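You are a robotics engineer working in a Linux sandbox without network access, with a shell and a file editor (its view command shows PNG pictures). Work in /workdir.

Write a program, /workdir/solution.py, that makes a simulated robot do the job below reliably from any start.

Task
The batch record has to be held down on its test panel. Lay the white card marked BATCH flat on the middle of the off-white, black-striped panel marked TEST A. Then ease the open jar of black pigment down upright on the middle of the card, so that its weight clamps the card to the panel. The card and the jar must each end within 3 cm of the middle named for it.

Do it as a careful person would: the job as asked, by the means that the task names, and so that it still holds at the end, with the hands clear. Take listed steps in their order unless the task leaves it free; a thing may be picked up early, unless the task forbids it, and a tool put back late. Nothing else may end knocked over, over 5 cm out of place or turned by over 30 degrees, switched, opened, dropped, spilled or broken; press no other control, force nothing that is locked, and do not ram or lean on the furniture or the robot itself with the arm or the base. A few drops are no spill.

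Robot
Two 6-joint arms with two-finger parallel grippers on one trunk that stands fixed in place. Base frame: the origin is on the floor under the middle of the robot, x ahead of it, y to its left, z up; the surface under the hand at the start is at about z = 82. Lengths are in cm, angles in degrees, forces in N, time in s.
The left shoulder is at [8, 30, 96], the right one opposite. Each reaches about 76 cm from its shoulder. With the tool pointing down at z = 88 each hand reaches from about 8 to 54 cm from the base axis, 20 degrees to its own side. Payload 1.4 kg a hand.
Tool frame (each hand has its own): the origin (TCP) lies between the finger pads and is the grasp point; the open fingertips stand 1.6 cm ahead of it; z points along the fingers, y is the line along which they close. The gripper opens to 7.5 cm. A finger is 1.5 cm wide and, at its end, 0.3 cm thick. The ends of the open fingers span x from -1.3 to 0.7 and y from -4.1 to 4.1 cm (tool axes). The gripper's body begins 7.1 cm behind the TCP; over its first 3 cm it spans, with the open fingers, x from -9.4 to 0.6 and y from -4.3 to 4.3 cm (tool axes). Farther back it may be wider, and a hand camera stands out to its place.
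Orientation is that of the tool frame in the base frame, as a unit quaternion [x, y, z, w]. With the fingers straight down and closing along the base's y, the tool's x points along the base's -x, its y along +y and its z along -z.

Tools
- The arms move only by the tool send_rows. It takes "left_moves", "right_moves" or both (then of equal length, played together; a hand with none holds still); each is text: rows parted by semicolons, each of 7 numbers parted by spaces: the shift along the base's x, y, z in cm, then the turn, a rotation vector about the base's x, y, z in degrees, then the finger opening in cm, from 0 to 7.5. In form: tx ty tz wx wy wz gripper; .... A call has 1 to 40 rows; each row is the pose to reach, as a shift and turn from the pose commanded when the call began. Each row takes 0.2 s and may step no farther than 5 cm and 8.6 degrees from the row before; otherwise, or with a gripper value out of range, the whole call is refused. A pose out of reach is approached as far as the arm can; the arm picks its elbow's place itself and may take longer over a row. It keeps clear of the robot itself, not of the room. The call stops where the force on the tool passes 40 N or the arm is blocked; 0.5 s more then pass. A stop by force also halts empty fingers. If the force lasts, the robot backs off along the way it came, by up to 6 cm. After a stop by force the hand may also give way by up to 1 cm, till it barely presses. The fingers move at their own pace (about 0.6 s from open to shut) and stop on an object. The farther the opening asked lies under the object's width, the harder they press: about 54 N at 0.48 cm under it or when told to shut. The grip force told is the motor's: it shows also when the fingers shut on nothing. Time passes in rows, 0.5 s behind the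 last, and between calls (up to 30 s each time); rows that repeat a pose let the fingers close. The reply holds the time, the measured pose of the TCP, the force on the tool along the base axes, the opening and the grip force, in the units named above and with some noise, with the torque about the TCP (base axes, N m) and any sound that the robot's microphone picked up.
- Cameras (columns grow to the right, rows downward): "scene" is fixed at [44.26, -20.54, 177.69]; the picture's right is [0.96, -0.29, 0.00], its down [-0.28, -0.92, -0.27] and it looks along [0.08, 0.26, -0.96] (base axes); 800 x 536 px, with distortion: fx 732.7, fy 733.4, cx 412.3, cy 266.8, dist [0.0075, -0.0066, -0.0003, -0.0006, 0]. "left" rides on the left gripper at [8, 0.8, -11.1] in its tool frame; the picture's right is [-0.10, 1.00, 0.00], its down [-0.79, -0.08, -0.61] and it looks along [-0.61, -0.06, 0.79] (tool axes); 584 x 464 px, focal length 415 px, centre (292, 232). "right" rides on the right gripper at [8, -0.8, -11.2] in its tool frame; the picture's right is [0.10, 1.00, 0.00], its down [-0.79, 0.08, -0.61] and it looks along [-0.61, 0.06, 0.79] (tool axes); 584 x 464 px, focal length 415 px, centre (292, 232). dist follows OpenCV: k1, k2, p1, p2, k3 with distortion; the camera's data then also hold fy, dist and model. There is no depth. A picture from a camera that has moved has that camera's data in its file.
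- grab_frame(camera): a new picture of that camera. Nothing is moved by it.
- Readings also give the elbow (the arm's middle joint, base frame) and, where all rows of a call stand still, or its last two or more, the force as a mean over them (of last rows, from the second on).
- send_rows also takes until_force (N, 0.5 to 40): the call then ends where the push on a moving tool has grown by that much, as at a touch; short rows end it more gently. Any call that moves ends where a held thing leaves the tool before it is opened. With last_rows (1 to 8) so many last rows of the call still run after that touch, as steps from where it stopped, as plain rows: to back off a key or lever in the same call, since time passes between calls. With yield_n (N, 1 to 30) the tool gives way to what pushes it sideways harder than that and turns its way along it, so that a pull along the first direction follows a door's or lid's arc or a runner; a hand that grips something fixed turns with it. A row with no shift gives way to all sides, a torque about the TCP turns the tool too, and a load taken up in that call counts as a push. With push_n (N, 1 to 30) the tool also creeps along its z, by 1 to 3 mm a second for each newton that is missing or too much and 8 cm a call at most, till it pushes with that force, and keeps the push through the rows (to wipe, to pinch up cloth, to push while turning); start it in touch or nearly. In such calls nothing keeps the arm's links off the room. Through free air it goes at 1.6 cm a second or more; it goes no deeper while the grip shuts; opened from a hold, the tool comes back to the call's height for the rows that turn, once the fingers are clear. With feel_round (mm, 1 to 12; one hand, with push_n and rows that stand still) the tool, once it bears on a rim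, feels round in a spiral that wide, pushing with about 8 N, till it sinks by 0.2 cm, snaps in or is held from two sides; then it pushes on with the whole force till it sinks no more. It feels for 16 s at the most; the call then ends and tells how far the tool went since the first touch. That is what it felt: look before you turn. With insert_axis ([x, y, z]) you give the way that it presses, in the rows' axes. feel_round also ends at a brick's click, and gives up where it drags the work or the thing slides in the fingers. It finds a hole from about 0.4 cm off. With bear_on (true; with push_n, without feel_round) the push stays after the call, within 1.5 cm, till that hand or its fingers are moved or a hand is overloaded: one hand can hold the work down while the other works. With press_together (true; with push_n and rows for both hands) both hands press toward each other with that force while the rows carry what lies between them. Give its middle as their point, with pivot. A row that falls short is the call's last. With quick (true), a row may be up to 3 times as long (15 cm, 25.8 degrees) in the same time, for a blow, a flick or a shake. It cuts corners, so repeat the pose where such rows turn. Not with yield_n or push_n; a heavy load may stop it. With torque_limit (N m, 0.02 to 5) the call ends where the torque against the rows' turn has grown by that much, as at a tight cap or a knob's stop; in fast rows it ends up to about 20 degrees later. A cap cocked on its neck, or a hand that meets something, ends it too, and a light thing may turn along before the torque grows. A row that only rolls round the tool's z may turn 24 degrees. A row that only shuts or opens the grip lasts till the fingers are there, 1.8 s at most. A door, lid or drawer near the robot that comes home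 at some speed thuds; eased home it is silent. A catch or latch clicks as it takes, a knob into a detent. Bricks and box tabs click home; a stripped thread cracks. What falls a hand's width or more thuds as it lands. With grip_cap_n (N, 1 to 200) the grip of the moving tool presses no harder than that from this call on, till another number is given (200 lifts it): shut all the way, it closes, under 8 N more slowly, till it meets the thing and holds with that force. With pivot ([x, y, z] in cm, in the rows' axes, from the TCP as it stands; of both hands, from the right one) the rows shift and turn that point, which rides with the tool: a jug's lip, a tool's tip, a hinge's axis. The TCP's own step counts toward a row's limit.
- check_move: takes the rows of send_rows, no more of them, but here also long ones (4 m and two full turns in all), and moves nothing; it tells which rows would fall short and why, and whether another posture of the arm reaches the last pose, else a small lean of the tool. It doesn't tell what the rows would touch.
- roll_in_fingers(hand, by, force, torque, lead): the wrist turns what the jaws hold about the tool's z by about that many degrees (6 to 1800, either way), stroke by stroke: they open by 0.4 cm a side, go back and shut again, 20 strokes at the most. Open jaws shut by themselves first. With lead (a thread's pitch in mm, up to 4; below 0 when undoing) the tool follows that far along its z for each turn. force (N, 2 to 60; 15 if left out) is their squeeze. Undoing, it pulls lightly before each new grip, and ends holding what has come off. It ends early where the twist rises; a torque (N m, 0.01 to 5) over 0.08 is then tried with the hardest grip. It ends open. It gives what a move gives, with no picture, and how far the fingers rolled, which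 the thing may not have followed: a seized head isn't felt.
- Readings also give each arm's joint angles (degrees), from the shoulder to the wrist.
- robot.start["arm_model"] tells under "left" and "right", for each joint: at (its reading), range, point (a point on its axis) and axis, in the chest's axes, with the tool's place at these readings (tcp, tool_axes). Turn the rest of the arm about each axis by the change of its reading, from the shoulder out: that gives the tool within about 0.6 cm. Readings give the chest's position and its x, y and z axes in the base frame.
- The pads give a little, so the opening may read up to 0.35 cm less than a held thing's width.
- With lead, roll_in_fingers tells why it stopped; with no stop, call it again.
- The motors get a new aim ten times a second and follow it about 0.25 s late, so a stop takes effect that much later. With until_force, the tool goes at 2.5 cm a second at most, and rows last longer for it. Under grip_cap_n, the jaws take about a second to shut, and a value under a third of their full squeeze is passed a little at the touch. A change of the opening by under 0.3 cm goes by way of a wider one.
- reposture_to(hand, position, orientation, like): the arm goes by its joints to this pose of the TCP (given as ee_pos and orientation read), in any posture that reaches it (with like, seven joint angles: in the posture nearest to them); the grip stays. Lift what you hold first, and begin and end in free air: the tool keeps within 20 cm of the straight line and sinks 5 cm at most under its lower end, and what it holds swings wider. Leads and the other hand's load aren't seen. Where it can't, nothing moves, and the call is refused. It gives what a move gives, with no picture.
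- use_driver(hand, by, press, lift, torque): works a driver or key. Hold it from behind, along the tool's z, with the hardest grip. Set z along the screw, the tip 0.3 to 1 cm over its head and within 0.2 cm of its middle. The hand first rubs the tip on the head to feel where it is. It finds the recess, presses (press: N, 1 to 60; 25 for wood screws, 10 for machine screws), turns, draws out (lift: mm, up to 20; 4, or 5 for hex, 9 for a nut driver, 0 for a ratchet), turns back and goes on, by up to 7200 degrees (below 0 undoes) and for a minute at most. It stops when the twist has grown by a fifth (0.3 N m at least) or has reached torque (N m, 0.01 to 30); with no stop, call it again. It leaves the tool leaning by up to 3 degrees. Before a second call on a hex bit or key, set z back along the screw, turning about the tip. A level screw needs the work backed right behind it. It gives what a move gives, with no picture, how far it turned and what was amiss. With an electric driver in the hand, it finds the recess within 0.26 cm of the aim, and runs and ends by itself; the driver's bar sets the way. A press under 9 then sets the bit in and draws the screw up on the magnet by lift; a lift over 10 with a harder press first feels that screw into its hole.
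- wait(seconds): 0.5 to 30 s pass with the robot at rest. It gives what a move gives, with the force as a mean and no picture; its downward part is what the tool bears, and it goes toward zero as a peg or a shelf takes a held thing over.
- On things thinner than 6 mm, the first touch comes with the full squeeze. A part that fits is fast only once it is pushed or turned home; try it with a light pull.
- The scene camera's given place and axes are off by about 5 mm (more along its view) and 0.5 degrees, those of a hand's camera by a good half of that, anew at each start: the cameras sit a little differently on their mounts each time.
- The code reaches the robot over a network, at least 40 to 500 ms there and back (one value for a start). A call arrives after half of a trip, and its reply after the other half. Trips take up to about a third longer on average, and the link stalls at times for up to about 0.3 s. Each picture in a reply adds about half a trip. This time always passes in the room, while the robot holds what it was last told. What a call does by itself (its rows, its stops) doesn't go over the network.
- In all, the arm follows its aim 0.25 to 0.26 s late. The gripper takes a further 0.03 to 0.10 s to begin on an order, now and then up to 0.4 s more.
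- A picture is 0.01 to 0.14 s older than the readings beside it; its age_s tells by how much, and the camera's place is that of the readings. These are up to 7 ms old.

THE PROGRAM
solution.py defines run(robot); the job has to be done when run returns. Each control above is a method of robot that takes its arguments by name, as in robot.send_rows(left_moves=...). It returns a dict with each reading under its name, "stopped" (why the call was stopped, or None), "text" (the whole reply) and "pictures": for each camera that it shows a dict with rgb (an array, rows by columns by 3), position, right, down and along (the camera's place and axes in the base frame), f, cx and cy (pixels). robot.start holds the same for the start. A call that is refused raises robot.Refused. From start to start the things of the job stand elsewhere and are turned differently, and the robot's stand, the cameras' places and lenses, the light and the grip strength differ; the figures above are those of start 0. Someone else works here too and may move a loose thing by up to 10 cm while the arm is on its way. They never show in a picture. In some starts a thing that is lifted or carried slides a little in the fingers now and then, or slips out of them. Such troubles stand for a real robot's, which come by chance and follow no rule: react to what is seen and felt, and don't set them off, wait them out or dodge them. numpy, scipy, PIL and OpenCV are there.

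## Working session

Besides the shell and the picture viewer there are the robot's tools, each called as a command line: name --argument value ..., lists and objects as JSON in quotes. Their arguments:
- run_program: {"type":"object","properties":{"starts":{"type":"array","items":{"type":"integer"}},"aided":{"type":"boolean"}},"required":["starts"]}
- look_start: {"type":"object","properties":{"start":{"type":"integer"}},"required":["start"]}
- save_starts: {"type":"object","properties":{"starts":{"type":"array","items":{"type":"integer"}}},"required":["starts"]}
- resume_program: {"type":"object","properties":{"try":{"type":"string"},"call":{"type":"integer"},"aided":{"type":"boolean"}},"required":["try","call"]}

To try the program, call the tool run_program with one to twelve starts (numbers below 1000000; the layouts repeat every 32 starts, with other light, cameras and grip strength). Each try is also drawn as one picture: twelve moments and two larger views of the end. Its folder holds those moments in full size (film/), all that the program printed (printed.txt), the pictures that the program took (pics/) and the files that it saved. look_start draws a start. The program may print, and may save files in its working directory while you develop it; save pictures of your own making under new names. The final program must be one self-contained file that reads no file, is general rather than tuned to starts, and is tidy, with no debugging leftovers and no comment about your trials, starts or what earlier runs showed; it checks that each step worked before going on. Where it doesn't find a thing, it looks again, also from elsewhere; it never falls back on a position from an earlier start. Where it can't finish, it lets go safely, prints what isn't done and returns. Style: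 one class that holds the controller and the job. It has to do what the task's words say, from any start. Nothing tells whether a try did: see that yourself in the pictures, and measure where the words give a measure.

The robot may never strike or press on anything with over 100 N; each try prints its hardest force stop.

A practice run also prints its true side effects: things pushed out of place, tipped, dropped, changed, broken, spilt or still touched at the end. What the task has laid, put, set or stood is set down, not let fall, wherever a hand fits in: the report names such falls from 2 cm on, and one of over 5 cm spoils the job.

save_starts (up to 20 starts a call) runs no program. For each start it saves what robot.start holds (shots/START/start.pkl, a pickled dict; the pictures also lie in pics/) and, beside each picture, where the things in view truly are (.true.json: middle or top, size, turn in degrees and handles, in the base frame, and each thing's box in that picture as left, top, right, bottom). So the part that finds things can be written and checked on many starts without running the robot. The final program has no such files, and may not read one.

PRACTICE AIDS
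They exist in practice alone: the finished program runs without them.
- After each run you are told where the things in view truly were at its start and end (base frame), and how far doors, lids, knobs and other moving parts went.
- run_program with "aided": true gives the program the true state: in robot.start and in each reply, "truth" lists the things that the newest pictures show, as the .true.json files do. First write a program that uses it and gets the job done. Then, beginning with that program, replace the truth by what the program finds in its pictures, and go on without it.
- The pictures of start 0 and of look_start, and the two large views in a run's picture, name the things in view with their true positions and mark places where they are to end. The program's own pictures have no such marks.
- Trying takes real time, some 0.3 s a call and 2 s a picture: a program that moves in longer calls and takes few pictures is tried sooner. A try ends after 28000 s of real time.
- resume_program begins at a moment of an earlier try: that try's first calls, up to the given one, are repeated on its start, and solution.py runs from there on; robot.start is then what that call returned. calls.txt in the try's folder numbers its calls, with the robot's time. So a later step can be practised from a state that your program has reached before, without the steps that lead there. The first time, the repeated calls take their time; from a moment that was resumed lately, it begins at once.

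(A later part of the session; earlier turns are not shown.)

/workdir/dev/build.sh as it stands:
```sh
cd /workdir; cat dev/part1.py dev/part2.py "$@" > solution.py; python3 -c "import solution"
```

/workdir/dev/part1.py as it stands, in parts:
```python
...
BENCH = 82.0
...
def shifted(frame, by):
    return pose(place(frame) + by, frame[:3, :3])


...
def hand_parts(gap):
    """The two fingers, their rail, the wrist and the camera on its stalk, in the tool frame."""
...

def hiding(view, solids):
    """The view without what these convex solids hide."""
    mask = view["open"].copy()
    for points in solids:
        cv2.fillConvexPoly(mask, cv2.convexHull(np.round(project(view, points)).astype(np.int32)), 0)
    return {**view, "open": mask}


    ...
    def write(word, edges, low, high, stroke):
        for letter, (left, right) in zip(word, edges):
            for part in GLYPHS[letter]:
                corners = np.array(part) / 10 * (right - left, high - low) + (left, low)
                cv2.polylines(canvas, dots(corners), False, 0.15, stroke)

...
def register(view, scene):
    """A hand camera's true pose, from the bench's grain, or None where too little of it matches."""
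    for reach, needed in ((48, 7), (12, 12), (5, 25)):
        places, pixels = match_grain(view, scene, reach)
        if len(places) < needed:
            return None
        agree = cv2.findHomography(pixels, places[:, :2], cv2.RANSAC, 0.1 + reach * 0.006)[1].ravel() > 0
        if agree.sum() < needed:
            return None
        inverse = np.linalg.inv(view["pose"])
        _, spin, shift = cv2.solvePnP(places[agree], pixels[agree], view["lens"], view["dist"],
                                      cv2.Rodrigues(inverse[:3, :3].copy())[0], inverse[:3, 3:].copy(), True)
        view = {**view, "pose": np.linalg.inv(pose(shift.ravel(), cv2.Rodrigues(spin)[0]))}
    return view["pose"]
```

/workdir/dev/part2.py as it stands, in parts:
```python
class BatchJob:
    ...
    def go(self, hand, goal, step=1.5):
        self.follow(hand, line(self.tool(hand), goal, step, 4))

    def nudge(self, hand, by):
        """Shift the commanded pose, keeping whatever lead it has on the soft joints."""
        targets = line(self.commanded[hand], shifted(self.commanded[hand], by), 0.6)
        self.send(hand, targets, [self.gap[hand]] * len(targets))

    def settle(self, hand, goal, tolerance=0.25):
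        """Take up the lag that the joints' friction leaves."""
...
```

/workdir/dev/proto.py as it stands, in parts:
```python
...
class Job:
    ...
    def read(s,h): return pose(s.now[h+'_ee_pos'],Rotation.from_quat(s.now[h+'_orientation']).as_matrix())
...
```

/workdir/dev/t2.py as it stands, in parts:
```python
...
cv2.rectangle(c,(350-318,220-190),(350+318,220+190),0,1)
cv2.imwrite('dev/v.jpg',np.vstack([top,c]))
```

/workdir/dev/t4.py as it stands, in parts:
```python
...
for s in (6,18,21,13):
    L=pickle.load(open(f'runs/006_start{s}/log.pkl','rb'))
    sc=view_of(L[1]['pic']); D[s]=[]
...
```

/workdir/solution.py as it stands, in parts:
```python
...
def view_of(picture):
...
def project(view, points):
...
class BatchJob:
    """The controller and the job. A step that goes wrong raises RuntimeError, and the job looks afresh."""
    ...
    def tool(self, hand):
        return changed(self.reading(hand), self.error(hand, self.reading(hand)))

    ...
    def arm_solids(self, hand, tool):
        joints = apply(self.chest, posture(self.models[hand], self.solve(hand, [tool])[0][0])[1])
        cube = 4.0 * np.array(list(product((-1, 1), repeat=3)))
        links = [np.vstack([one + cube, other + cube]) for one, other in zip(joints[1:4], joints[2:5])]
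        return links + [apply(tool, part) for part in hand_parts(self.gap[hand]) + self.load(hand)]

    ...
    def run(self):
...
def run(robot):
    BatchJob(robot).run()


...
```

```bash
cd /workdir && cat dev/part2.py
```

```text
class BatchJob:
    """The controller and the job. A step that goes wrong raises RuntimeError, and the job looks afresh."""

    def __init__(self, robot):
        self.robot = robot
        self.now = robot.start
        self.models = robot.start["arm_model"]
        self.chest = pose(robot.start["chest position"], np.transpose(robot.start["chest axes"]))
        self.scene = view_of(robot.start["pictures"]["scene"])
        self.mount = {hand: np.linalg.inv(self.reading(hand)) @ view_of(robot.start["pictures"][hand])["pose"]
                      for hand in HANDS}
        self.commanded = {hand: self.reading(hand) for hand in HANDS}
        self.gap = dict.fromkeys(HANDS, 7.5)
        self.sightings = {hand: [] for hand in HANDS}
        self.offsets = {hand: np.zeros(12) for hand in HANDS}
        self.holder = self.held = self.grip = None
        self.card = self.panel = self.jar = self.carton = None
        self.other_jars = np.empty((0, 3))

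    # Where the hands are.

    def reading(self, hand):
        return pose(self.now[f"{hand}_ee_pos"], Rotation.from_quat(self.now[f"{hand}_orientation"]).as_matrix())

    def solve(self, hand, poses):
        return joint_angles(self.models[hand], np.linalg.inv(self.chest) @ np.array(poses))

    def room(self, hand, *poses):
        return self.solve(hand, poses)[1].min()

    def tool_at(self, hand, angles):
        return self.chest @ posture(self.models[hand], angles)[0]

    def facing(self, hand, frame):
        """The heading from a hand's shoulder to a pose."""
        return bearing(place(frame) - apply(self.chest, self.models[hand]["point"][0]))

    def error_slopes(self, hand, tool):
        """How a tool's true pose follows from six joint offsets and six offsets of the whole frame."""
        angles = self.solve(hand, [tool])[0][0]
        here = self.tool_at(hand, angles)
        return np.column_stack([difference(here, self.tool_at(hand, angles + d)) for d in np.eye(6)] + [np.eye(6)])

    def error(self, hand, tool):
        return self.error_slopes(hand, tool) @ self.offsets[hand]

    def tool(self, hand):
        return changed(self.reading(hand), self.error(hand, self.reading(hand)))

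    def calibrate(self, hand, camera):
        """Fit a hand's offsets to all true poses found for its camera; the newest counts most."""
        reading = self.reading(hand)
        seen = difference(reading, camera @ np.linalg.inv(self.mount[hand]))
        noise = np.repeat([0.3, 0.5], 3)
        self.sightings[hand].append(np.column_stack([self.error_slopes(hand, reading), seen]) / noise[:, None])
        spread = np.array([0.6, 0.6, 0.6, 1.5, 1.5, 2, 0.8, 0.8, 0.3, 0.4, 0.4, 0.4])
        rows = np.vstack([*self.sightings[hand], 2 * self.sightings[hand][-1], np.eye(12, 13) / spread[:, None]])
        self.offsets[hand] = np.linalg.lstsq(rows[:, :12], rows[:, 12], rcond=None)[0]

    # What is in the way.

    def load(self, hand):
        """What a hand holds, as a list of no or one solid in the tool frame."""
        if hand != self.holder:
            return []
        return [apply(self.grip, slab(CARD) if self.held == "card" else jar_points())]

    def arm_solids(self, hand, tool):
        joints = apply(self.chest, posture(self.models[hand], self.solve(hand, [tool])[0][0])[1])
        cube = 4.0 * np.array(list(product((-1, 1), repeat=3)))
        links = [np.vstack([one + cube, other + cube]) for one, other in zip(joints[1:4], joints[2:5])]
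        return links + [apply(tool, part) for part in hand_parts(self.gap[hand]) + self.load(hand)]

    def clearance(self, tool, parts, with_jar=True):
        """The least distance of these parts of a hand from the bench and the things on it."""
        points = apply(tool, np.vstack(parts))
        least = points[:, 2].min() - BENCH
        for frame, size in ((self.panel, PANEL), (self.carton, CARTON)):
            if frame is not None:
                least = min(least, slab_distance(frame, size, points).min())
        jars = self.other_jars
        if with_jar and self.jar is not None and self.held != "jar":
            jars = np.vstack([jars, place(self.jar)])
        offset = points[:, None] - jars
        beyond = np.maximum(np.hypot(offset[..., 0], offset[..., 1]) - JAR_RADIUS, offset[..., 2] - JAR_HEIGHT)
        return beyond.min(initial=least)

    def free_space(self, hand, tool):
        """The clearance of a hand as it is now, with its load, counting the card too."""
        parts = hand_parts(self.gap[hand]) + self.load(hand)
        least = self.clearance(tool, parts)
        if self.card is not None and self.held != "card":
            least = min(least, slab_distance(self.card, CARD, apply(tool, np.vstack(parts))).min())
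        return least

    # Moving.

    def send(self, hand, targets, gaps):
        """Command poses in terms of the readings, one row each, and check how the call went."""
        for first in range(0, len(targets), 40):
            batch = list(zip(targets, gaps))[first:first + 40]
            rows = [[*difference(self.commanded[hand], target), gap] for target, gap in batch]
            text = "; ".join(" ".join(f"{value:.3f}" for value in row) for row in rows)
            self.now = self.robot.send_rows(**{f"{hand}_moves": text})
            self.commanded[hand], self.gap[hand] = batch[-1]
            lag = difference(self.commanded[hand], self.reading(hand))
            trouble = self.now["stopped"]
            if not trouble and (np.linalg.norm(lag[:3]) > 4 or np.linalg.norm(lag[3:]) > 12):
                trouble = "it fell short of its aim"
            if trouble:
                self.commanded[hand] = self.reading(hand)
            if hand == self.holder and not self.holds(hand, self.held):
                trouble = f"the {self.held} has left the fingers"
                self.holder = self.held = None
            if trouble:
                raise RuntimeError(f"the {hand} hand stopped: {trouble}")

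    def follow(self, hand, path):
        targets = [self.commanded[hand]]
        for tool in path:
            targets += line(targets[-1], changed(tool, -self.error(hand, tool)), 4.5, 8)
        targets = targets[1:] + targets[-1:]
        self.send(hand, targets, [self.gap[hand]] * len(targets))

    def go(self, hand, goal, step=1.5):
        self.follow(hand, line(self.tool(hand), goal, step, 4))

    def nudge(self, hand, by):
        """Shift the commanded pose, keeping whatever lead it has on the soft joints."""
        targets = line(self.commanded[hand], shifted(self.commanded[hand], by), 0.6)
        self.send(hand, targets, [self.gap[hand]] * len(targets))

    def settle(self, hand, goal, tolerance=0.25):
        """Take up the lag that the joints' friction leaves."""
        for _ in range(3):
            miss = place(goal) - place(self.tool(hand))
            if np.linalg.norm(miss) < tolerance:
                return
            self.nudge(hand, np.clip(miss, -1, 1))
        if np.linalg.norm(place(goal) - place(self.tool(hand))) > 0.9:
            raise RuntimeError(f"the {hand} hand does not get to its place")

    def touch_down(self, hand, expected):
        """Go on down in small steps till the tool stops sinking, which it should at about this height."""
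        stalled = 0
        while self.tool(hand)[2, 3] > expected - 1.5:
            before = self.tool(hand)[2, 3]
            self.nudge(hand, -0.35 * Z)
            height = self.tool(hand)[2, 3]
            stalled = stalled + 1 if before - height < 0.12 else 0
            if stalled >= (1 if height < expected + 0.4 else 3):
                return
        raise RuntimeError(f"the {hand} hand felt nothing under it")

    def set_gap(self, hand, gap, rows=1):
        if gap != self.gap[hand]:
            gaps = [*np.linspace(self.now[f"{hand}_finger_gap"], gap, rows + 1)[1:].clip(0, 7.5), gap, gap]
            self.send(hand, [self.commanded[hand]] * len(gaps), gaps)

    def holds(self, hand, thing):
        low, high = (0.03, 0.6) if thing == "card" else (3.8, 5.9)
        return low < self.now[f"{hand}_finger_gap"] < high

    def arc(self, hand, start, end):
        """Poses along which all joints turn evenly."""
        first, last = self.solve(hand, [start, end])[0]
        count = int(np.linalg.norm((last - first) * [1.5, 1.5, 1, 1, 1, 1]) / 6) + 2
        return [self.tool_at(hand, angles) for angles in np.linspace(first, last, count)[1:]]

    def route(self, hand, goal):
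        """A clear path to a pose, or None. A held jar stays upright and goes round things before over them."""
        start = self.tool(hand)
        detours = [[]]
        if hand == self.holder:
            middle = changed(start, difference(start, goal) / 2)
            detours += [[shifted(middle, turn(Z, heading) @ X * far)]
                        for far in (5, 10, 15) for heading in range(0, 360, 45)]
        for rise, back in product((4, 8, 14, 20), (0, 5, 10)):
            up, over = (shifted(end, rise * Z - turn(Z, self.facing(hand, end)) @ X * back) for end in (start, goal))
            detours += [[up], [over], [up, over]]
        ends = [(place(end), self.free_space(hand, end)) for end in (start, goal)]

        def clear(tool):
            needed = min(space - 0.3 + 0.2 * np.linalg.norm(place(tool) - end) for end, space in ends)
            return self.free_space(hand, tool) > min(needed, 2.2)

        for detour in detours:
            if detour and self.room(hand, *detour) < 3:
                continue
            stops, path = [start, *detour, goal], []
            for one, other in zip(stops, stops[1:]):
                path += line(one, other, 2, 4) if self.held == "jar" else self.arc(hand, one, other)
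            if self.room(hand, *path) > min(1, self.room(hand, start) - 1) and all(map(clear, path)):
                return path
        return None

    def travel(self, hand, goals):
        """Go to the first of these poses that is in reach and has a clear way to it."""
        for goal in goals:
            if self.room(hand, goal) > 4 and self.free_space(hand, goal) > 1.2:
                path = self.route(hand, goal)
                if path:
                    self.follow(hand, path)
                    return goal
        raise RuntimeError(f"the {hand} hand has no clear way")

    def park(self, hand):
        """Swing an arm out to its side, clear of the work and of the scene camera's view."""
        side = HANDS[hand]
        goal = pose([28, 55 * side, BENCH + 22], aim(48 * side, 70))
        if apart(self.tool(hand), goal) > 5:
            if self.tool(hand)[2, 3] < BENCH + 10:
                self.travel(hand, [shifted(self.tool(hand), 9 * Z - back * X) for back in (0, 3, 6, -3, 10)] + [goal])
            self.travel(hand, [goal])

    # Looking.

    def look(self, camera):
        view = view_of(self.robot.grab_frame(camera=camera)["pictures"][camera])
        if camera == "scene":
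            return hiding(view, [solid for hand in HANDS for solid in self.arm_solids(hand, self.tool(hand))])
        parts = hand_parts(round(self.now[f"{camera}_finger_gap"], 1))[:3] + self.load(camera)
        view = hiding(view, [apply(self.reading(camera), part) for part in parts])
        true_pose = register({**view, "pose": self.tool(camera) @ self.mount[camera]}, self.scene)
        if true_pose is not None and apart(true_pose, view["pose"]) < 5:
            self.calibrate(camera, true_pose)
        return {**view, "pose": self.tool(camera) @ self.mount[camera]}

    def look_at(self, hand, thing, heading, dip, roll, distance=24):
        """Look at a thing with a hand camera, past the fingers, with the tool about at these angles."""
        sight = unit(np.array([-0.33 * np.sign(roll), -0.2, 1]))
        goals = []
        for farther, steeper, aside in product((0, 5, 10), (0, 10, -10, 20, 30), (0, 15, -15, 30, -30)):
            axes = aim(heading + aside, dip + steeper, roll)
            goals.append(pose(place(thing) - axes @ apply(self.mount[hand], sight * (distance + farther)), axes))
        self.travel(hand, goals)
        return self.look(hand)

    def look_past(self, hand, near, points):
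        """Look at points with the scene camera, with the hand as close to a pose as leaves them in sight."""
        whole = {**self.scene, "open": np.ones_like(self.scene["open"])}
        spots = [near] + [shifted(near, turn(Z, heading) @ X * far)
                          for far in range(3, 25, 3) for heading in range(0, 360, 30)]
        spots.sort(key=lambda spot, here=self.tool(hand): apart(spot, near) + 0.2 * apart(spot, here))
        self.travel(hand, (spot for spot in spots
                           if in_sight(hiding(whole, self.arm_solids(hand, spot)), points).mean() > 0.98))
        return self.look("scene")

    def covers(self, *names):
        """The solids of those named things whose place is known."""
        things = {"jar": (self.jar, jar_points()), "card": (self.card, slab(CARD)),
                  "carton": (self.carton, slab(CARTON)), "panel": (self.panel, slab(PANEL))}
        return [apply(*things[name]) for name in names if things[name][0] is not None and name != self.held]

    def level_under(self, frame, *sheets):
        """The height of the bench at a place, with those of the sheets that lie flat there."""
        level = BENCH
        for sheet, size in sheets:
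            if sheet is not None and sheet[2, 3] < BENCH + 2:
                level += size[2] * all(abs(apply(np.linalg.inv(sheet), place(frame))[:2]) < size[:2] / 2)
        return level

    def find_jar(self, view, near, reach):
        jars = search_jars(view, pose([*near[:2, 3], BENCH]), reach)
        black = [jar for jar, is_black in jars if is_black]
        if not black:
            return False
        others = np.reshape([place(jar) for jar, _ in jars if jar is not black[0]], (-1, 3))
        unseen = [old for old in self.other_jars if np.linalg.norm(others - old, axis=1).min(initial=9) > 4]
        self.other_jars = np.vstack([others, *unseen])
        sight = place(view["pose"]) - place(black[0])
        rise = self.level_under(black[0], (self.panel, PANEL), (self.card, CARD)) - BENCH
        self.jar = shifted(black[0], sight * rise / sight[2])
        return True

    def find_card(self, view, near, reach):
        view = hiding(view, self.covers("jar"))
        score, card = search_sheet(view, "BATCH", near, reach, 4)[0]
        if score < 0.75:
            return False
        if card[2, 3] < BENCH + 6:
            sight = place(view["pose"]) - place(card)
            rise = self.level_under(card, (self.panel, PANEL)) + CARD[2] - card[2, 3]
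            card = fit_sheet(view, "BATCH", shifted(card, sight * rise / sight[2]))[1]
        else:
            self.carton = shifted(card, -CARD[2] * Z)
        self.card = card
        return True

    def find_panel(self, view, near, reach):
        view = hiding(view, self.covers("jar", "card", "carton"))
        panels = [panel for score, panel in search_sheet(view, "TEST A", near, reach) if score > 0.85]
        if self.panel is None:
            leads = [letter_lead(view, panel) for panel in panels]
            panels = [panel for panel, lead in zip(panels, leads) if lead >= max(0.13, *leads)]
        else:
            panels = [panel for panel in panels if apart(panel, self.panel) < 16]
        if panels:
            self.panel = panels[0]
        return bool(panels)

    def unchanged(self, view, before, thing):
        """Whether the card and what lies round it look as in an earlier scene picture, but for the jar."""
        points = grid(9, 9, 0.3) + place(thing)
        new, old = (sample(softened(each, place(thing), 0.3), project(each, points)) for each in (view, before))
        return likeness(mismatch(new, old, points, in_sight(hiding(view, self.covers("jar")), points))) > 0.85

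    def views(self):
        """The scene camera's view, twice, then the hand cameras' from over the bench."""
        yield self.scene
        yield self.look("scene")
        for hand, side in HANDS.items():
            for x, y in ((45, 40), (62, 25), (45, 15), (58, 0)):
                spot = pose([x, y * side, BENCH])
                yield self.look_at(hand, spot, self.facing(hand, spot), 80, 0, 42)
            self.park(hand)

    def survey(self):
        """With both arms out of the way, find the jar, the card and the panel."""
        for hand in HANDS:
            self.park(hand)
        before, self.scene = self.scene, self.look("scene")
        missing = {"jar": (self.find_jar, 0), "card": (self.find_card, 6), "panel": (self.find_panel, PANEL[2])}
        for view in self.views():
            for name, (find, height) in list(missing.items()):
                if find(view, pose([55, 0, BENCH + height]), 50):
                    del missing[name]
                elif name == "card" and view is self.scene and self.card is not None and "jar" not in missing:
                    if apart(self.jar, self.card) < 6 and self.unchanged(view, before, self.card):
                        del missing[name]
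            if not missing:
                self.scene = hiding(self.scene, self.covers("card", "carton", "panel"))
                return
        raise RuntimeError("cannot find the " + " or the ".join(missing))

    # The card.

    def pinches(self):
        """Level tool poses that pinch the card where it overhangs, each with the room the fingers have."""
        for (a, b), roll, heading in product(product((-1, 1), repeat=2), (90, -90), range(0, 91, 15)):
            way = turn(Z, heading) @ X * (-a, -b, 0)
            tip = (CARD / 2 - (1.35, 2.7, 0)) * (a, b, -1)
            tool = self.card @ pose(tip - 1.6 * way, aim(bearing(way), 0, roll))
            space = self.clearance(tool, hand_parts(3.5))
            if space > 0.5:
                yield tool, space

    def laying(self, grip, heading, dip, last_dip):
        """Tool poses that rest the held card's far side on the panel, let its near side down, and draw away."""
        side = np.sign(grip[1, 2])
        axes, steep = aim(heading, dip, 90 * side), aim(heading, last_dip, 90 * side)
        card = apply(pose((0, 0, 0), axes) @ grip, np.array(list(product((-1, 1), (-1, 1), (-2,)))) * CARD / 2)
        rest = pose(place(self.panel) - [*card.mean(0)[:2], card[:, 2].min() - 0.15], axes)
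        back, tip = turn(Z, heading) @ -X, np.array([0, -1.8 * side, 1.6])
        spot = [*(apply(rest, tip) + back)[:2], self.panel[2, 3] + 0.7]
        low = pose(spot - steep @ tip, steep)
        return rest, low, shifted(low, 4 * back)

    def layings(self, hand, grip):
        """The ways in reach to lay a card so held, with their merit: it is best lengthwise on the panel."""
        level = aim(0, 0, 90 * np.sign(grip[1, 2]))
        square = bearing(self.panel[:3, 1]) - bearing(level @ grip[:3, 0])
        choices = list(product(range(0, 360, 10), ((17, 42), (22, 42), (28, 45), (20, 30))))
        ways = [self.laying(grip, square + skew, *dips) for skew, dips in choices]
        rooms = self.solve(hand, np.concatenate(ways))[1].reshape(len(ways), -1).min(1)
        return [(min(room, 15) - 0.4 * abs((skew + 90) % 180 - 90) - 0.5 * dips[0] + 0.5 * dips[1], way)
                for (skew, dips), way, room in zip(choices, ways, rooms) if room > 6]

    def can_lay(self, way):
        parts = hand_parts(3.0)
        return (self.clearance(way[0], parts) > 0.8 and min(self.clearance(tool, parts) for tool in way) > 0.5
                and min(self.clearance(shifted(tool, 2 * Z), parts) for tool in way) > 2)

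    def plan_card(self, hands):
        plans = []
        for (pinch, space), hand in product(self.pinches(), hands):
            room = self.room(hand, pinch, pinch @ pose(-5 * Z), shifted(pinch, 3 * Z))
            if room > 6:
                plans += [(merit + min(room, 15) + 10 * min(space, 1), hand, pinch, way)
                          for merit, way in self.layings(hand, np.linalg.inv(pinch) @ self.card)]
        for _, hand, pinch, way in sorted(plans, key=lambda plan: -plan[0]):
            if self.can_lay(way):
                return hand, pinch
        raise RuntimeError("no hand can both pinch the card and lay it")

    def pick_card(self):
        hand, pinch = self.plan_card(HANDS)
        grip = np.linalg.inv(pinch) @ self.card
        self.set_gap(hand, 1.0)
        view = self.look_at(hand, self.card, bearing(pinch[:3, 2]), 30, 90 * np.sign(grip[1, 2]))
        if not self.find_card(view, self.card, 12):
            raise RuntimeError("the card is not where it was")
        pinch = self.card @ np.linalg.inv(grip)
        self.set_gap(hand, 3.5)
        self.settle(hand, self.travel(hand, [pinch @ pose(-back * Z) for back in (5, 7)]), 0.4)
        self.go(hand, pinch, 1.0)
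        self.settle(hand, pinch)
        self.take(hand, "card", self.card)
        self.go(hand, shifted(pinch, 3.5 * Z), 0.8)

    def take(self, hand, thing, frame):
        grip = np.linalg.inv(self.tool(hand)) @ frame
        self.set_gap(hand, 0.0, 4)
        if not self.holds(hand, thing):
            raise RuntimeError(f"the fingers missed the {thing}")
        self.holder, self.held, self.grip = hand, thing, shifted(grip, -grip[1, 3] * Y)

    def plan_laying(self, hand):
        here = self.tool(hand)
        ways = sorted(self.layings(hand, self.grip),
                      key=lambda item: 0.03 * np.linalg.norm(difference(here, item[1][0])[3:]) - item[0])
        for _, way in ways:
            if self.can_lay(way):
                return way
        raise RuntimeError("the card cannot be laid on the panel from here")

    def lay_card(self):
        hand = self.holder
        rest = self.plan_laying(hand)[0]
        view = self.look_at(hand, self.panel, bearing(rest[:3, 2]), 28, 90 * np.sign(self.grip[1, 2]))
        scene = self.look("scene")
        if not (self.find_panel(view, self.panel, 12) or self.find_panel(scene, self.panel, 12)):
            scene = self.look_past(hand, self.tool(hand), apply(self.panel, grid(10, 10, 1)))
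            if not self.find_panel(scene, self.panel, 16):
                raise RuntimeError("the panel is not where it was")
        score, card = search_sheet(self.look_at_load(scene), "BATCH", self.tool(hand) @ self.grip, 5)[0]
        if score > 0.75:
            self.grip = np.linalg.inv(self.tool(hand)) @ card
        rest, low, away = self.plan_laying(hand)
        self.travel(hand, [shifted(rest, rise * Z) for rise in (4, 3, 2)])
        self.go(hand, rest, 0.8)
        self.settle(hand, rest, 0.35)
        self.holder = self.held = None
        self.card = self.tool(hand) @ self.grip
        self.set_gap(hand, 3.0, 6)
        self.follow(hand, line(rest, low, 0.5, 3) + line(low, away, 0.6))

    def look_at_load(self, scene):
        solids = self.arm_solids(self.holder, self.tool(self.holder))[:-1]
        return hiding({**scene, "open": np.ones_like(scene["open"])}, solids)

    # The jar.

    def standing(self, hand, grip, spot):
        """The tool pose that best stands a jar so held on a spot, with its merit, or None."""
        tools = [pose(place(spot), turn(Z, yaw)) @ np.linalg.inv(grip) for yaw in range(-90, 91, 10)]
        best = None
        for yaw, tool in zip(range(-90, 91, 10), tools):
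            room = self.room(hand, tool, shifted(tool, 7 * Z - 2 * tool[:3, 2]))
            if room > 4:
                space = self.clearance(shifted(tool, 3 * Z), hand_parts(7.5), False)
                merit = min(room, 20) + 5 * min(space, 4) - 0.05 * abs(yaw)
                if self.clearance(tool, hand_parts(7.5), False) > 0.5 and (best is None or merit > best[0]):
                    best = merit, tool
        return best

    def plan_jar(self, spot):
        """The hand and the tool pose that best grip the jar between its neighbours to stand it on a spot."""
        choices = list(product(range(-90, 91, 6), range(27, 71, 4), (3.0, 3.7)))
        tools = [pose(place(self.jar) + height * Z - turn(Z, heading) @ X * 0.3, aim(heading, dip))
                 for heading, dip, height in choices]
        plans = []
        for hand in HANDS:
            for (_, dip, height), tool, room in zip(choices, tools, self.solve(hand, tools)[1]):
                if room > 4:
                    fingers, body = (self.clearance(tool, parts, False)
                                     for parts in (hand_parts(7.5)[:2], hand_parts(7.5)[2:]))
                    if fingers > -0.2 and body > 0.5:
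                        merit = min(room, 12) + 15 * min(fingers, 1.2) + 8 * min(body, 2.5) - 0.2 * abs(dip - 50)
                        plans.append((merit - 6 * height, hand, tool))
        for _, hand, tool in sorted(plans, key=lambda plan: -plan[0]):
            if self.standing(hand, np.linalg.inv(tool) @ self.jar, spot):
                return hand, tool
        raise RuntimeError("no hand can both grip the jar and stand it on the card")

    def pick_jar(self, spot):
        hand, tool = self.plan_jar(spot)
        heading = bearing(tool[:3, 2])
        back = turn(Z, heading) @ -X
        self.set_gap(hand, 7.5)
        self.look_at(hand, shifted(self.jar, 5 * back), heading, 70, 0, 30)
        planned = self.jar
        view = self.look_past(hand, shifted(tool, 6 * back + 5 * Z), apply(self.jar, grid(3, 3, 1) + 3 * Z))
        if not self.find_jar(view, self.jar, 16) or apart(self.jar, planned) > 1:
            raise RuntimeError("the jar is not where it was")
        tool = shifted(tool, place(self.jar) - place(planned))
        self.settle(hand, self.travel(hand, [shifted(tool, 5 * back + rise * Z) for rise in (2, 4, 6)]), 0.4)
        self.go(hand, tool, 0.8)
        self.settle(hand, tool)
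        self.take(hand, "jar", self.jar)
        lifted = shifted(tool, 1.5 * back + (BENCH + 3.6 - self.jar[2, 3]) * Z)
        self.go(hand, lifted, 0.8)
        self.settle(hand, lifted, 0.4)

    def stand_jar(self):
        hand = self.holder
        tool = self.standing(hand, self.grip, self.card)[1]
        view = self.look_past(hand, shifted(tool, 3 * Z), apply(self.card, grid(4, 1.5, 0.5) + 2 * Y))
        planned = self.card
        if not self.find_card(view, self.card, 12) or apart(self.card, planned) > 1:
            raise RuntimeError("the card is not where it was")
        tool = self.standing(hand, self.grip, self.card)[1]
        self.travel(hand, [shifted(tool, 3 * Z)])
        self.go(hand, shifted(tool, 0.6 * Z), 0.5)
        self.touch_down(hand, tool[2, 3])
        self.holder = self.held = None
        self.jar = pose(place(self.tool(hand) @ self.grip))
        self.set_gap(hand, 7.5, 4)
        self.go(hand, shifted(self.tool(hand), 7 * Z - 2 * tool[:3, 2]))

    # The job.

    def remaining(self, tolerance):
        """What is still to do, by the last look."""
        if self.card is None or self.panel is None or self.jar is None:
            return "card"
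        if self.card[2, 3] > BENCH + 2 or apart(self.card, self.panel) > tolerance:
            return "card"
        return "jar" if apart(self.jar, self.card) > tolerance else None

    def run(self):
        for _ in range(6):
            try:
                self.survey()
                step = self.remaining(2.2)
                if step == "card":
                    self.pick_card()
                    self.lay_card()
                elif step == "jar":
                    self.pick_jar(self.card)
                    self.stand_jar()
                else:
                    print(f"Done: the card lies {apart(self.card, self.panel):.1f} cm from the panel's middle, "
                          f"the jar {apart(self.jar, self.card):.1f} cm from the card's.")
                    return
            except RuntimeError as trouble:
                print(f"Setback: {trouble}.")
                if self.held:
                    return


def run(robot):
    BatchJob(robot).run()
```

```bash
cd /workdir && cat dev/hook.py; sed 's/^send //' runs/007_start0/out.txt | tr -s ' ' | cut -c1-170; ls runs/007_start0 runs/007_start0/pics
```

```text
# ---- development logging
import pickle, traceback, time
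np.set_printoptions(precision=2, suppress=True, linewidth=200)
def _log(*a):
    with open('out.txt', 'a') as f: print(*a, file=f)
def _p(T): return None if T is None else f"{place(T)}@{bearing(T[:3,0]):.0f}"
def _t(T): return f"{place(T)} h{bearing(T[:3,2]):.0f} d{-np.degrees(np.arcsin(T[2,2])):.0f} r{np.degrees(np.arctan2(T[2,1],-T[2,0])):.0f}"
def _wrap(name, fmt):
    f = getattr(BatchJob, name)
    def g(s, *a, **k):
        r = 'EXC'
        try:
            r = f(s, *a, **k); return r
        finally: _log(name, fmt(s, a, r))
    setattr(BatchJob, name, g)
def _who(): return '/'.join([f.name for f in traceback.extract_stack() if f.name not in ('g', '<lambda>', '_who', 'follow', 'run')][-3:])
_wrap('send', lambda s, a, r: f"{_who()} {s.now['time_s']} {a[0][0]} {_t(s.tool(a[0]))} lag{difference(s.commanded[a[0]], s.reading(a[0]))[:3]} gap {s.now[a[0]+'_finger_gap']} Fz {s.now[a[0]+'_wrist_force'][2]} {s.now['stopped'] or ''} { {k:v for k,v in s.now.items() if not k.startswith(('left','right','chest','t','pict','stopped'))} or ''}")
_wrap('calibrate', lambda s, a, r: f"{s.error(a[0], s.reading(a[0]))}")
_wrap('find_card', lambda s, a, r: f"{r} {_p(s.card)}")
_wrap('find_panel', lambda s, a, r: f"{r} {_p(s.panel)}")
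_wrap('find_jar', lambda s, a, r: f"{r} {_p(s.jar)} {len(s.other_jars)}")
_ss = search_sheet
def search_sheet(*a, **k):
    r = _ss(*a, **k); _log('   search', a[1], 'from', _p(a[2]), '->', _p(r[0][1]), np.array([x[0] for x in r[:3]])); return r
class _Tap:
    def __init__(s, robot): s.r = robot; s.start = robot.start; s.Refused = robot.Refused; s.log = [robot.start]
    def __getattr__(s, n):
        def f(**k):
            r = getattr(s.r, n)(**k); s.log.append(r)
            if n == 'grab_frame' and 'truth' in r:
                _log('   TRUTH', [(t['name'][:7], t['centre'], t.get('yaw'), t.get('tilt')) for t in r['truth'][:3]])
            return r
        return f
def run(robot):
    t = _Tap(robot)
    try: BatchJob(t).run()
    finally: pickle.dump(t.log, open('log.pkl', 'wb')); _log('cpu', time.process_time())
survey/park/travel 1.8 l [39.97 30.08 97.04] h127 d89 r127 lag[ 0.02 0.02 -0.52] gap 7.49 Fz -2.7 
survey/park/travel 5.5 l [ 28.2 54.88 103.58] h49 d70 r1 lag[ 0.2 -0.12 -0.42] gap 7.49 Fz 1.4 
survey/park/travel 7.3 r [ 39.3 -30.18 96.76] h176 d88 r176 lag[-0.04 -0.01 -0.72] gap 7.49 Fz -1.7 
survey/park/travel 11.0 r [ 27.92 -55.05 103.64] h-50 d71 r-1 lag[-0.08 -0.05 -0.36] gap 7.49 Fz 1.1 
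find_jar True [ 65.88 -14.62 82. ]@0 22
 search BATCH from [55. 0. 88.]@0 -> [58.91 7.94 92.62]@-91 [0.96 0.51 0.45]
find_card True [58.91 7.94 92.62]@-91
 search TEST A from [55. 0. 82.6]@0 -> [ 52.4 -10.75 82.6 ]@-18 [0.98 0.98 0.89]
find_panel True [ 52.4 -10.75 82.6 ]@-18
<module>/pick_card/set_gap 14.9 r [ 28.01 -55.1 103.75] h-49 d70 r-0 lag[ 0.01 -0.1 -0.25] gap 1.01 Fz 2.3 
pick_card/look_at/travel 21.0 r [ 55.18 4.33 103.85] h74 d30 r89 lag[ 0.2 -0.07 0.44] gap 1.01 Fz 0.9 
calibrate [ 0.01 0.93 0.78 1.27 -1.98 -1.26]
 search BATCH from [58.91 7.94 92.62]@-91 -> [58.95 7.66 93.57]@-90 [0.96 0.92 0.44]
find_card True [58.95 7.66 93.57]@-90
<module>/pick_card/set_gap 23.3 r [ 55.22 5.3 104.27] h72 d29 r88 lag[ 0.23 -0.03 0.07] gap 3.51 Fz 0.4 
<module>/pick_card/travel 28.2 r [56.18 -3.62 93.97] h74 d-0 r89 lag[0.1 0.07 0.52] gap 3.51 Fz 2.4 
pick_card/settle/nudge 29.0 r [56.07 -3.72 93.67] h74 d-0 r89 lag[0.13 0.05 0.73] gap 3.51 Fz 2.2 
<module>/pick_card/go 31.1 r [57.19 0.96 94.04] h75 d-0 r90 lag[-0.23 -0.18 0.61] gap 3.51 Fz 2.2 
pick_card/settle/nudge 32.1 r [57.49 1.07 93.42] h75 d-0 r90 lag[-0.12 -0.23 0.56] gap 3.51 Fz 1.4 
pick_card/take/set_gap 34.1 r [57.65 1.2 93.38] h74 d-0 r89 lag[ 0.05 -0.09 0.52] gap 0.08 Fz 0.5 
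<module>/pick_card/go 36.0 r [57.43 1.17 96.16] h74 d0 r90 lag[-0.01 0.04 -0.77] gap 0.08 Fz -0.9 
lay_card/look_at/travel 42.2 r [ 47.03 -13.25 93.13] h58 d28 r91 lag[-0.41 0.06 -0.01] gap 0.08 Fz 0.8 
 search TEST A from [ 52.4 -10.75 82.6 ]@-18 -> [ 51.86 -10.98 82.6 ]@-17 [0.91 0.9 0.9 ]
find_panel True [ 51.86 -10.98 82.6 ]@-17
 search BATCH from [49.89 -8.03 89.95]@-105 -> [50. -7.81 89.82]@-108 [0.94 0.94 0.23]
<module>/lay_card/travel 45.4 r [ 48.99 -16.79 91.36] h60 d17 r89 lag[0.06 0.16 0.34] gap 0.08 Fz 1.8 
<module>/lay_card/go 47.5 r [ 49.08 -16.81 87.32] h60 d17 r90 lag[0.16 0.13 0.3 ] gap 0.08 Fz 1.7 
<module>/lay_card/set_gap 49.7 r [ 49.04 -16.81 87.28] h60 d17 r90 lag[0.12 0.13 0.27] gap 3.04 Fz 1.5 
_run_code/<module>/lay_card 53.7 r [ 47.17 -20.44 85.13] h60 d43 r90 lag[ 0.23 -0.03 -0.5 ] gap 3.04 Fz -2.0 
survey/park/travel 55.6 r [ 46.85 -20.44 93.32] h61 d43 r91 lag[-0.33 0.01 -0.72] gap 3.04 Fz -1.2 
survey/park/travel 59.9 r [ 28.03 -55.05 103.41] h-47 d71 r2 lag[ 0.02 -0.03 -0.52] gap 3.04 Fz -2.1 
find_jar True [ 65.88 -14.62 82. ]@0 22
 search BATCH from [55. 0. 88.]@0 -> [ 51.47 -10.84 81.96]@-107 [0.98 0.51 0.45]
find_card True [ 51.4 -10.92 82.8 ]@-107
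 search TEST A from [55. 0. 82.6]@0 -> [ 52.44 -10.73 82.6 ]@-18 [0.96 0.78 0.5 ]
find_panel True [ 52.44 -10.73 82.6 ]@-18
<module>/pick_jar/set_gap 63.1 r [ 27.98 -55.08 103.46] h-48 d70 r0 lag[-0.03 -0.07 -0.47] gap 7.49 Fz -2.5 
pick_jar/look_at/travel 68.2 r [ 50.31 -13.74 95.41] h-5 d70 r1 lag[-0.26 -0.14 0.57] gap 7.49 Fz 1.7 
calibrate [ 0.61 1.46 0.29 1.38 -3.56 -2.11]
pick_jar/look_past/travel 71.4 r [ 56.62 -13.9 89.35] h-6 d48 r0 lag[-0.04 0.08 -0.56] gap 7.49 Fz -0.6 
find_jar True [ 65.88 -14.62 82. ]@0 22
<module>/pick_jar/travel 73.1 r [ 60.22 -14.14 87.23] h-7 d47 r-0 lag[-0.43 -0.05 0.31] gap 7.49 Fz 0.2 
pick_jar/settle/nudge 73.9 r [ 60.68 -14.06 86.95] h-7 d47 r-0 lag[-0.35 -0.04 0.26] gap 7.49 Fz -1.0 
<module>/pick_jar/go 76.1 r [ 65.57 -14.44 85.53] h-6 d46 r0 lag[-0.04 0.16 0.59] gap 7.49 Fz -0.6 
pick_jar/settle/nudge 77.0 r [ 65.71 -14.46 85.5 ] h-6 d46 r0 lag[0.1 0.3 1.09] gap 7.49 Fz 2.2 
pick_jar/settle/nudge 77.8 r [ 65.53 -14.69 84.83] h-7 d46 r0 lag[0.04 0.21 0.92] gap 7.49 Fz 1.4 
pick_jar/take/set_gap 80.0 r [ 65.69 -14.65 84.79] h-6 d46 r0 lag[0.21 0.25 0.88] gap 5.23 Fz 1.5 
<module>/pick_jar/go 82.1 r [ 64.09 -14.59 87.22] h-7 d48 r-1 lag[-0.05 -0.14 -1.28] gap 5.23 Fz -1.0 
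pick_jar/settle/nudge 83.1 r [ 63.73 -14.52 87.8 ] h-7 d49 r-1 lag[-0.41 -0.23 -1.69] gap 5.23 Fz -3.7 
pick_jar/settle/nudge 84.1 r [ 64.29 -14.25 89.59] h-6 d47 r-1 lag[-0.18 -0.04 -0.72] gap 5.23 Fz -2.6 
pick_jar/settle/nudge 85.2 r [ 64.01 -14.34 88.61] h-6 d48 r-1 lag[-0.27 0.06 -0.7 ] gap 5.23 Fz 0.3 
stand_jar/look_past/travel 87.8 r [48.33 -9.42 87.98] h-7 d47 r-1 lag[-0.19 -0.02 -0.54] gap 5.23 Fz -1.1 
 search BATCH from [ 51.4 -10.92 82.8 ]@-107 -> [ 51.63 -10.79 80.55]@-106 [0.47 0.4 0. ]
find_card False [ 51.4 -10.92 82.8 ]@-107
cpu 7.083958206
runs/007_start0:
calls.txt
film
film.png
log.pkl
out.txt
pics
printed.txt
solution.py

runs/007_start0/pics:
000_left.json
000_left.png
000_right.json
000_right.png
000_scene.json
000_scene.png
007_scene.json
007_scene.png
011_right.json
011_right.png
023_right.json
023_right.png
024_scene.json
024_scene.png
033_scene.json
033_scene.png
037_right.json
037_right.png
039_scene.json
039_scene.png
054_scene.json
054_scene.png
```

View /workdir/runs/007_start0/pics/054_scene.png

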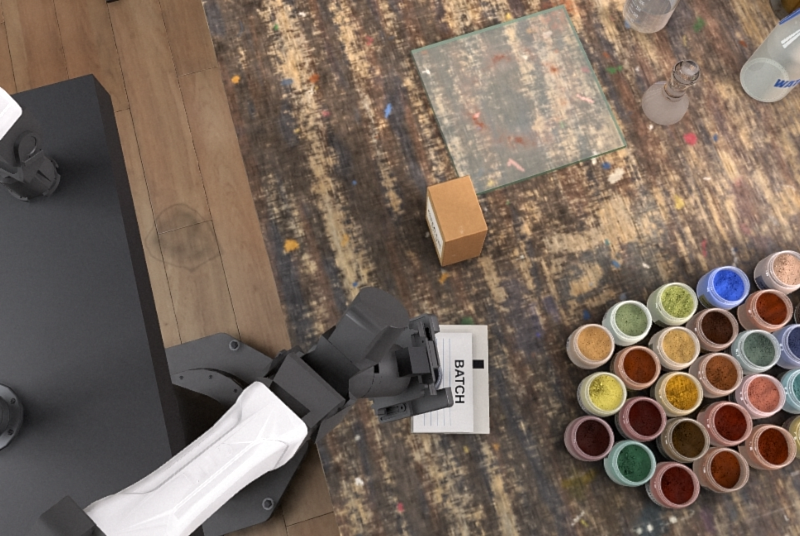

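View /workdir/runs/007_start0/pics/023_right.png

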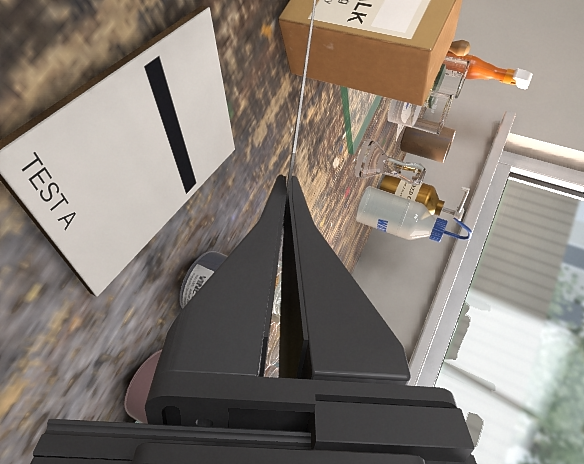

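View /workdir/runs/007_start0/film.png

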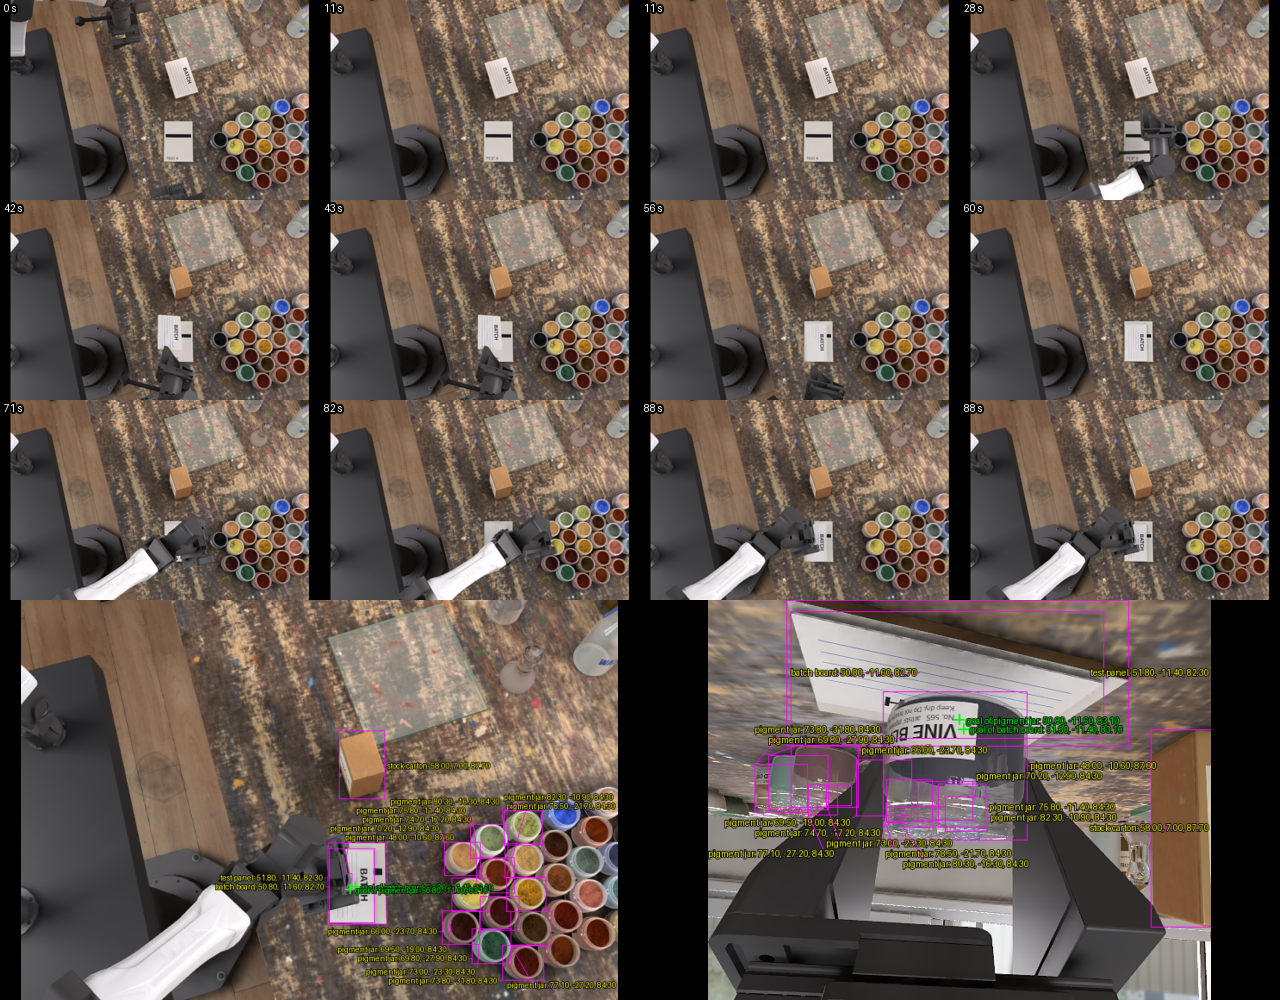

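```bash
cd /workdir && cat > dev/replay.py <<'EOF'
"""Replay a log through the run's own solution to get at the internal state."""
import sys, pickle, importlib.util, numpy as np, os
def load(path):
    spec = importlib.util.spec_from_file_location('sol', path); m = importlib.util.module_from_spec(spec); spec.loader.exec_module(m); return m
class End(BaseException): pass
class Fake:
    class Refused(Exception): pass
    def __init__(s, log, stop=None): s.log = log; s.start = log[0]; s.i = 0; s.stop = stop or len(log)
    def __getattr__(s, n):
        def f(**k):
            s.i += 1
            if s.i >= s.stop: raise End
            return s.log[s.i]
        return f
def replay(folder, stop=None, sol=None):
    folder = os.path.abspath(folder)
    m = load(sol or folder + '/solution.py'); m._log = lambda *a: None
    log = pickle.load(open(folder + '/log.pkl', 'rb'))
    job = m.BatchJob(Fake(log, stop))
    try: job.run()
    except End: pass
    return m, job, log
EOF
cat > dev/t.py <<'EOF'
from replay import *
import cv2
m, job, log = replay('runs/007_start0')
v = m.view_of(log[-1]['pictures']['scene'])
im = cv2.resize(v['rgb'].astype(np.uint8)[..., ::-1], None, fx=4, fy=4, interpolation=cv2.INTER_CUBIC)
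for s in job.arm_solids('right', job.tool('right')):
    cv2.polylines(im, [cv2.convexHull(np.round(m.project(v, s)*4+1.5).astype(np.int32))], True, (0,255,0), 1)
cv2.imwrite('dev/v.jpg', im[1050:1850, 1000:2050])
EOF
python3 dev/t.py
```

```text
Setback: the card is not where it was.
```

View /workdir/dev/v.jpg

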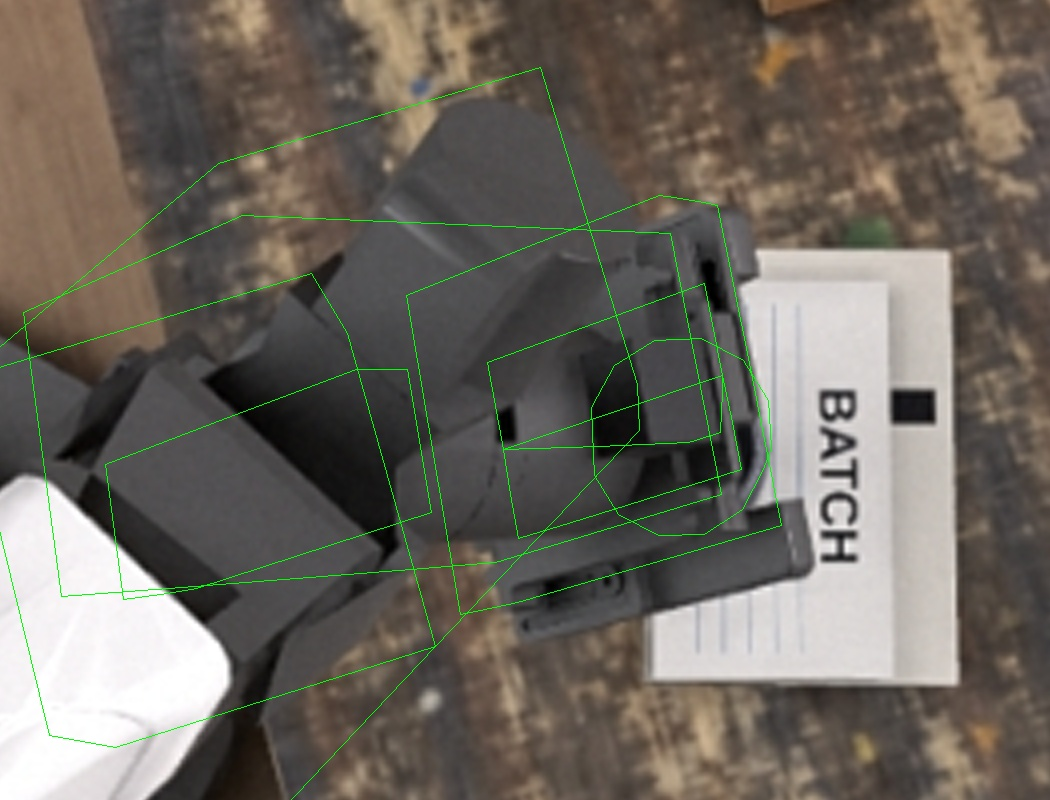

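```bash
cd /workdir && python3 - <<'EOF'
import re
p1 = open('dev/part1.py').read(); p2 = open('dev/part2.py').read()
def rep(s, a, b, n=1):
    assert s.count(a) >= 1, a
    return s.replace(a, b)
p1 = rep(p1, '''def hiding(view, solids):
    """The view without what these convex solids hide."""
    mask = view["open"].copy()
    for points in solids:
        cv2.fillConvexPoly(mask, cv2.convexHull(np.round(project(view, points)).astype(np.int32)), 0)
    return {**view, "open": mask}
''', '''def hiding(view, solids, margin=0):
    """The view without what these convex solids hide, and a margin of pixels round them."""
    mask = view["open"].copy()
    for points in solids:
        outline = cv2.convexHull(np.round(project(view, points)).astype(np.int32))
        cv2.fillConvexPoly(mask, outline, 0)
        cv2.polylines(mask, [outline], True, 0, 2 * margin + 1)
    return {**view, "open": mask}


def unhidden(view):
    return {**view, "open": np.ones_like(view["open"])}
''')
p1 = rep(p1, '''        agree = cv2.findHomography(pixels, places[:, :2], cv2.RANSAC, 0.1 + reach * 0.006)[1].ravel() > 0
        if agree.sum() < needed:
            return None
        inverse = np.linalg.inv(view["pose"])
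''', '''        warp, agree = cv2.findHomography(pixels, places[:, :2], cv2.RANSAC, 0.1 + reach * 0.006)
        if warp is None or agree.sum() < needed:
            return None
        agree, inverse = agree.ravel() > 0, np.linalg.inv(view["pose"])
''')
p2 = rep(p2, '''    def arm_solids(self, hand, tool):''', '''    def parts(self, hand):
        return hand_parts(round(self.now[f"{hand}_finger_gap"], 1))

    def arm_solids(self, hand, tool):''')
p2 = rep(p2, 'hand_parts(self.gap[hand])', 'self.parts(hand)')
p2 = rep(p2, 'hand_parts(round(self.now[f"{camera}_finger_gap"], 1))[:3]', 'self.parts(camera)[:3]')
p2 = rep(p2, 'for solid in self.arm_solids(hand, self.tool(hand))])', 'for solid in self.arm_solids(hand, self.tool(hand))], 8)')
p2 = rep(p2, '''        whole = {**self.scene, "open": np.ones_like(self.scene["open"])}
''', '''        whole = unhidden(self.scene)
''')
p2 = rep(p2, 'hiding(whole, self.arm_solids(hand, spot)), points)', 'hiding(whole, self.arm_solids(hand, spot), 10), points)')
p2 = rep(p2, '''        return hiding({**scene, "open": np.ones_like(scene["open"])}, solids)''', '''        return hiding(unhidden(scene), solids, 4)''')
p2 = rep(p2, '''        lifted = shifted(tool, 1.5 * back + (BENCH + 3.6 - self.jar[2, 3]) * Z)
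        self.go(hand, lifted, 0.8)
        self.settle(hand, lifted, 0.4)
''', '''        lifted = shifted(tool, 1.5 * back + (BENCH + 4 - self.jar[2, 3]) * Z)
        self.go(hand, lifted, 0.8)
        for _ in range(4):
            if self.tool(hand)[2, 3] < lifted[2, 3] - 1.5:
                self.nudge(hand, 0.5 * Z)
''')
open('dev/part1.py','w').write(p1); open('dev/part2.py','w').write(p2)
EOF
sh dev/build.sh dev/hook.py
```

```text
(no output)
```

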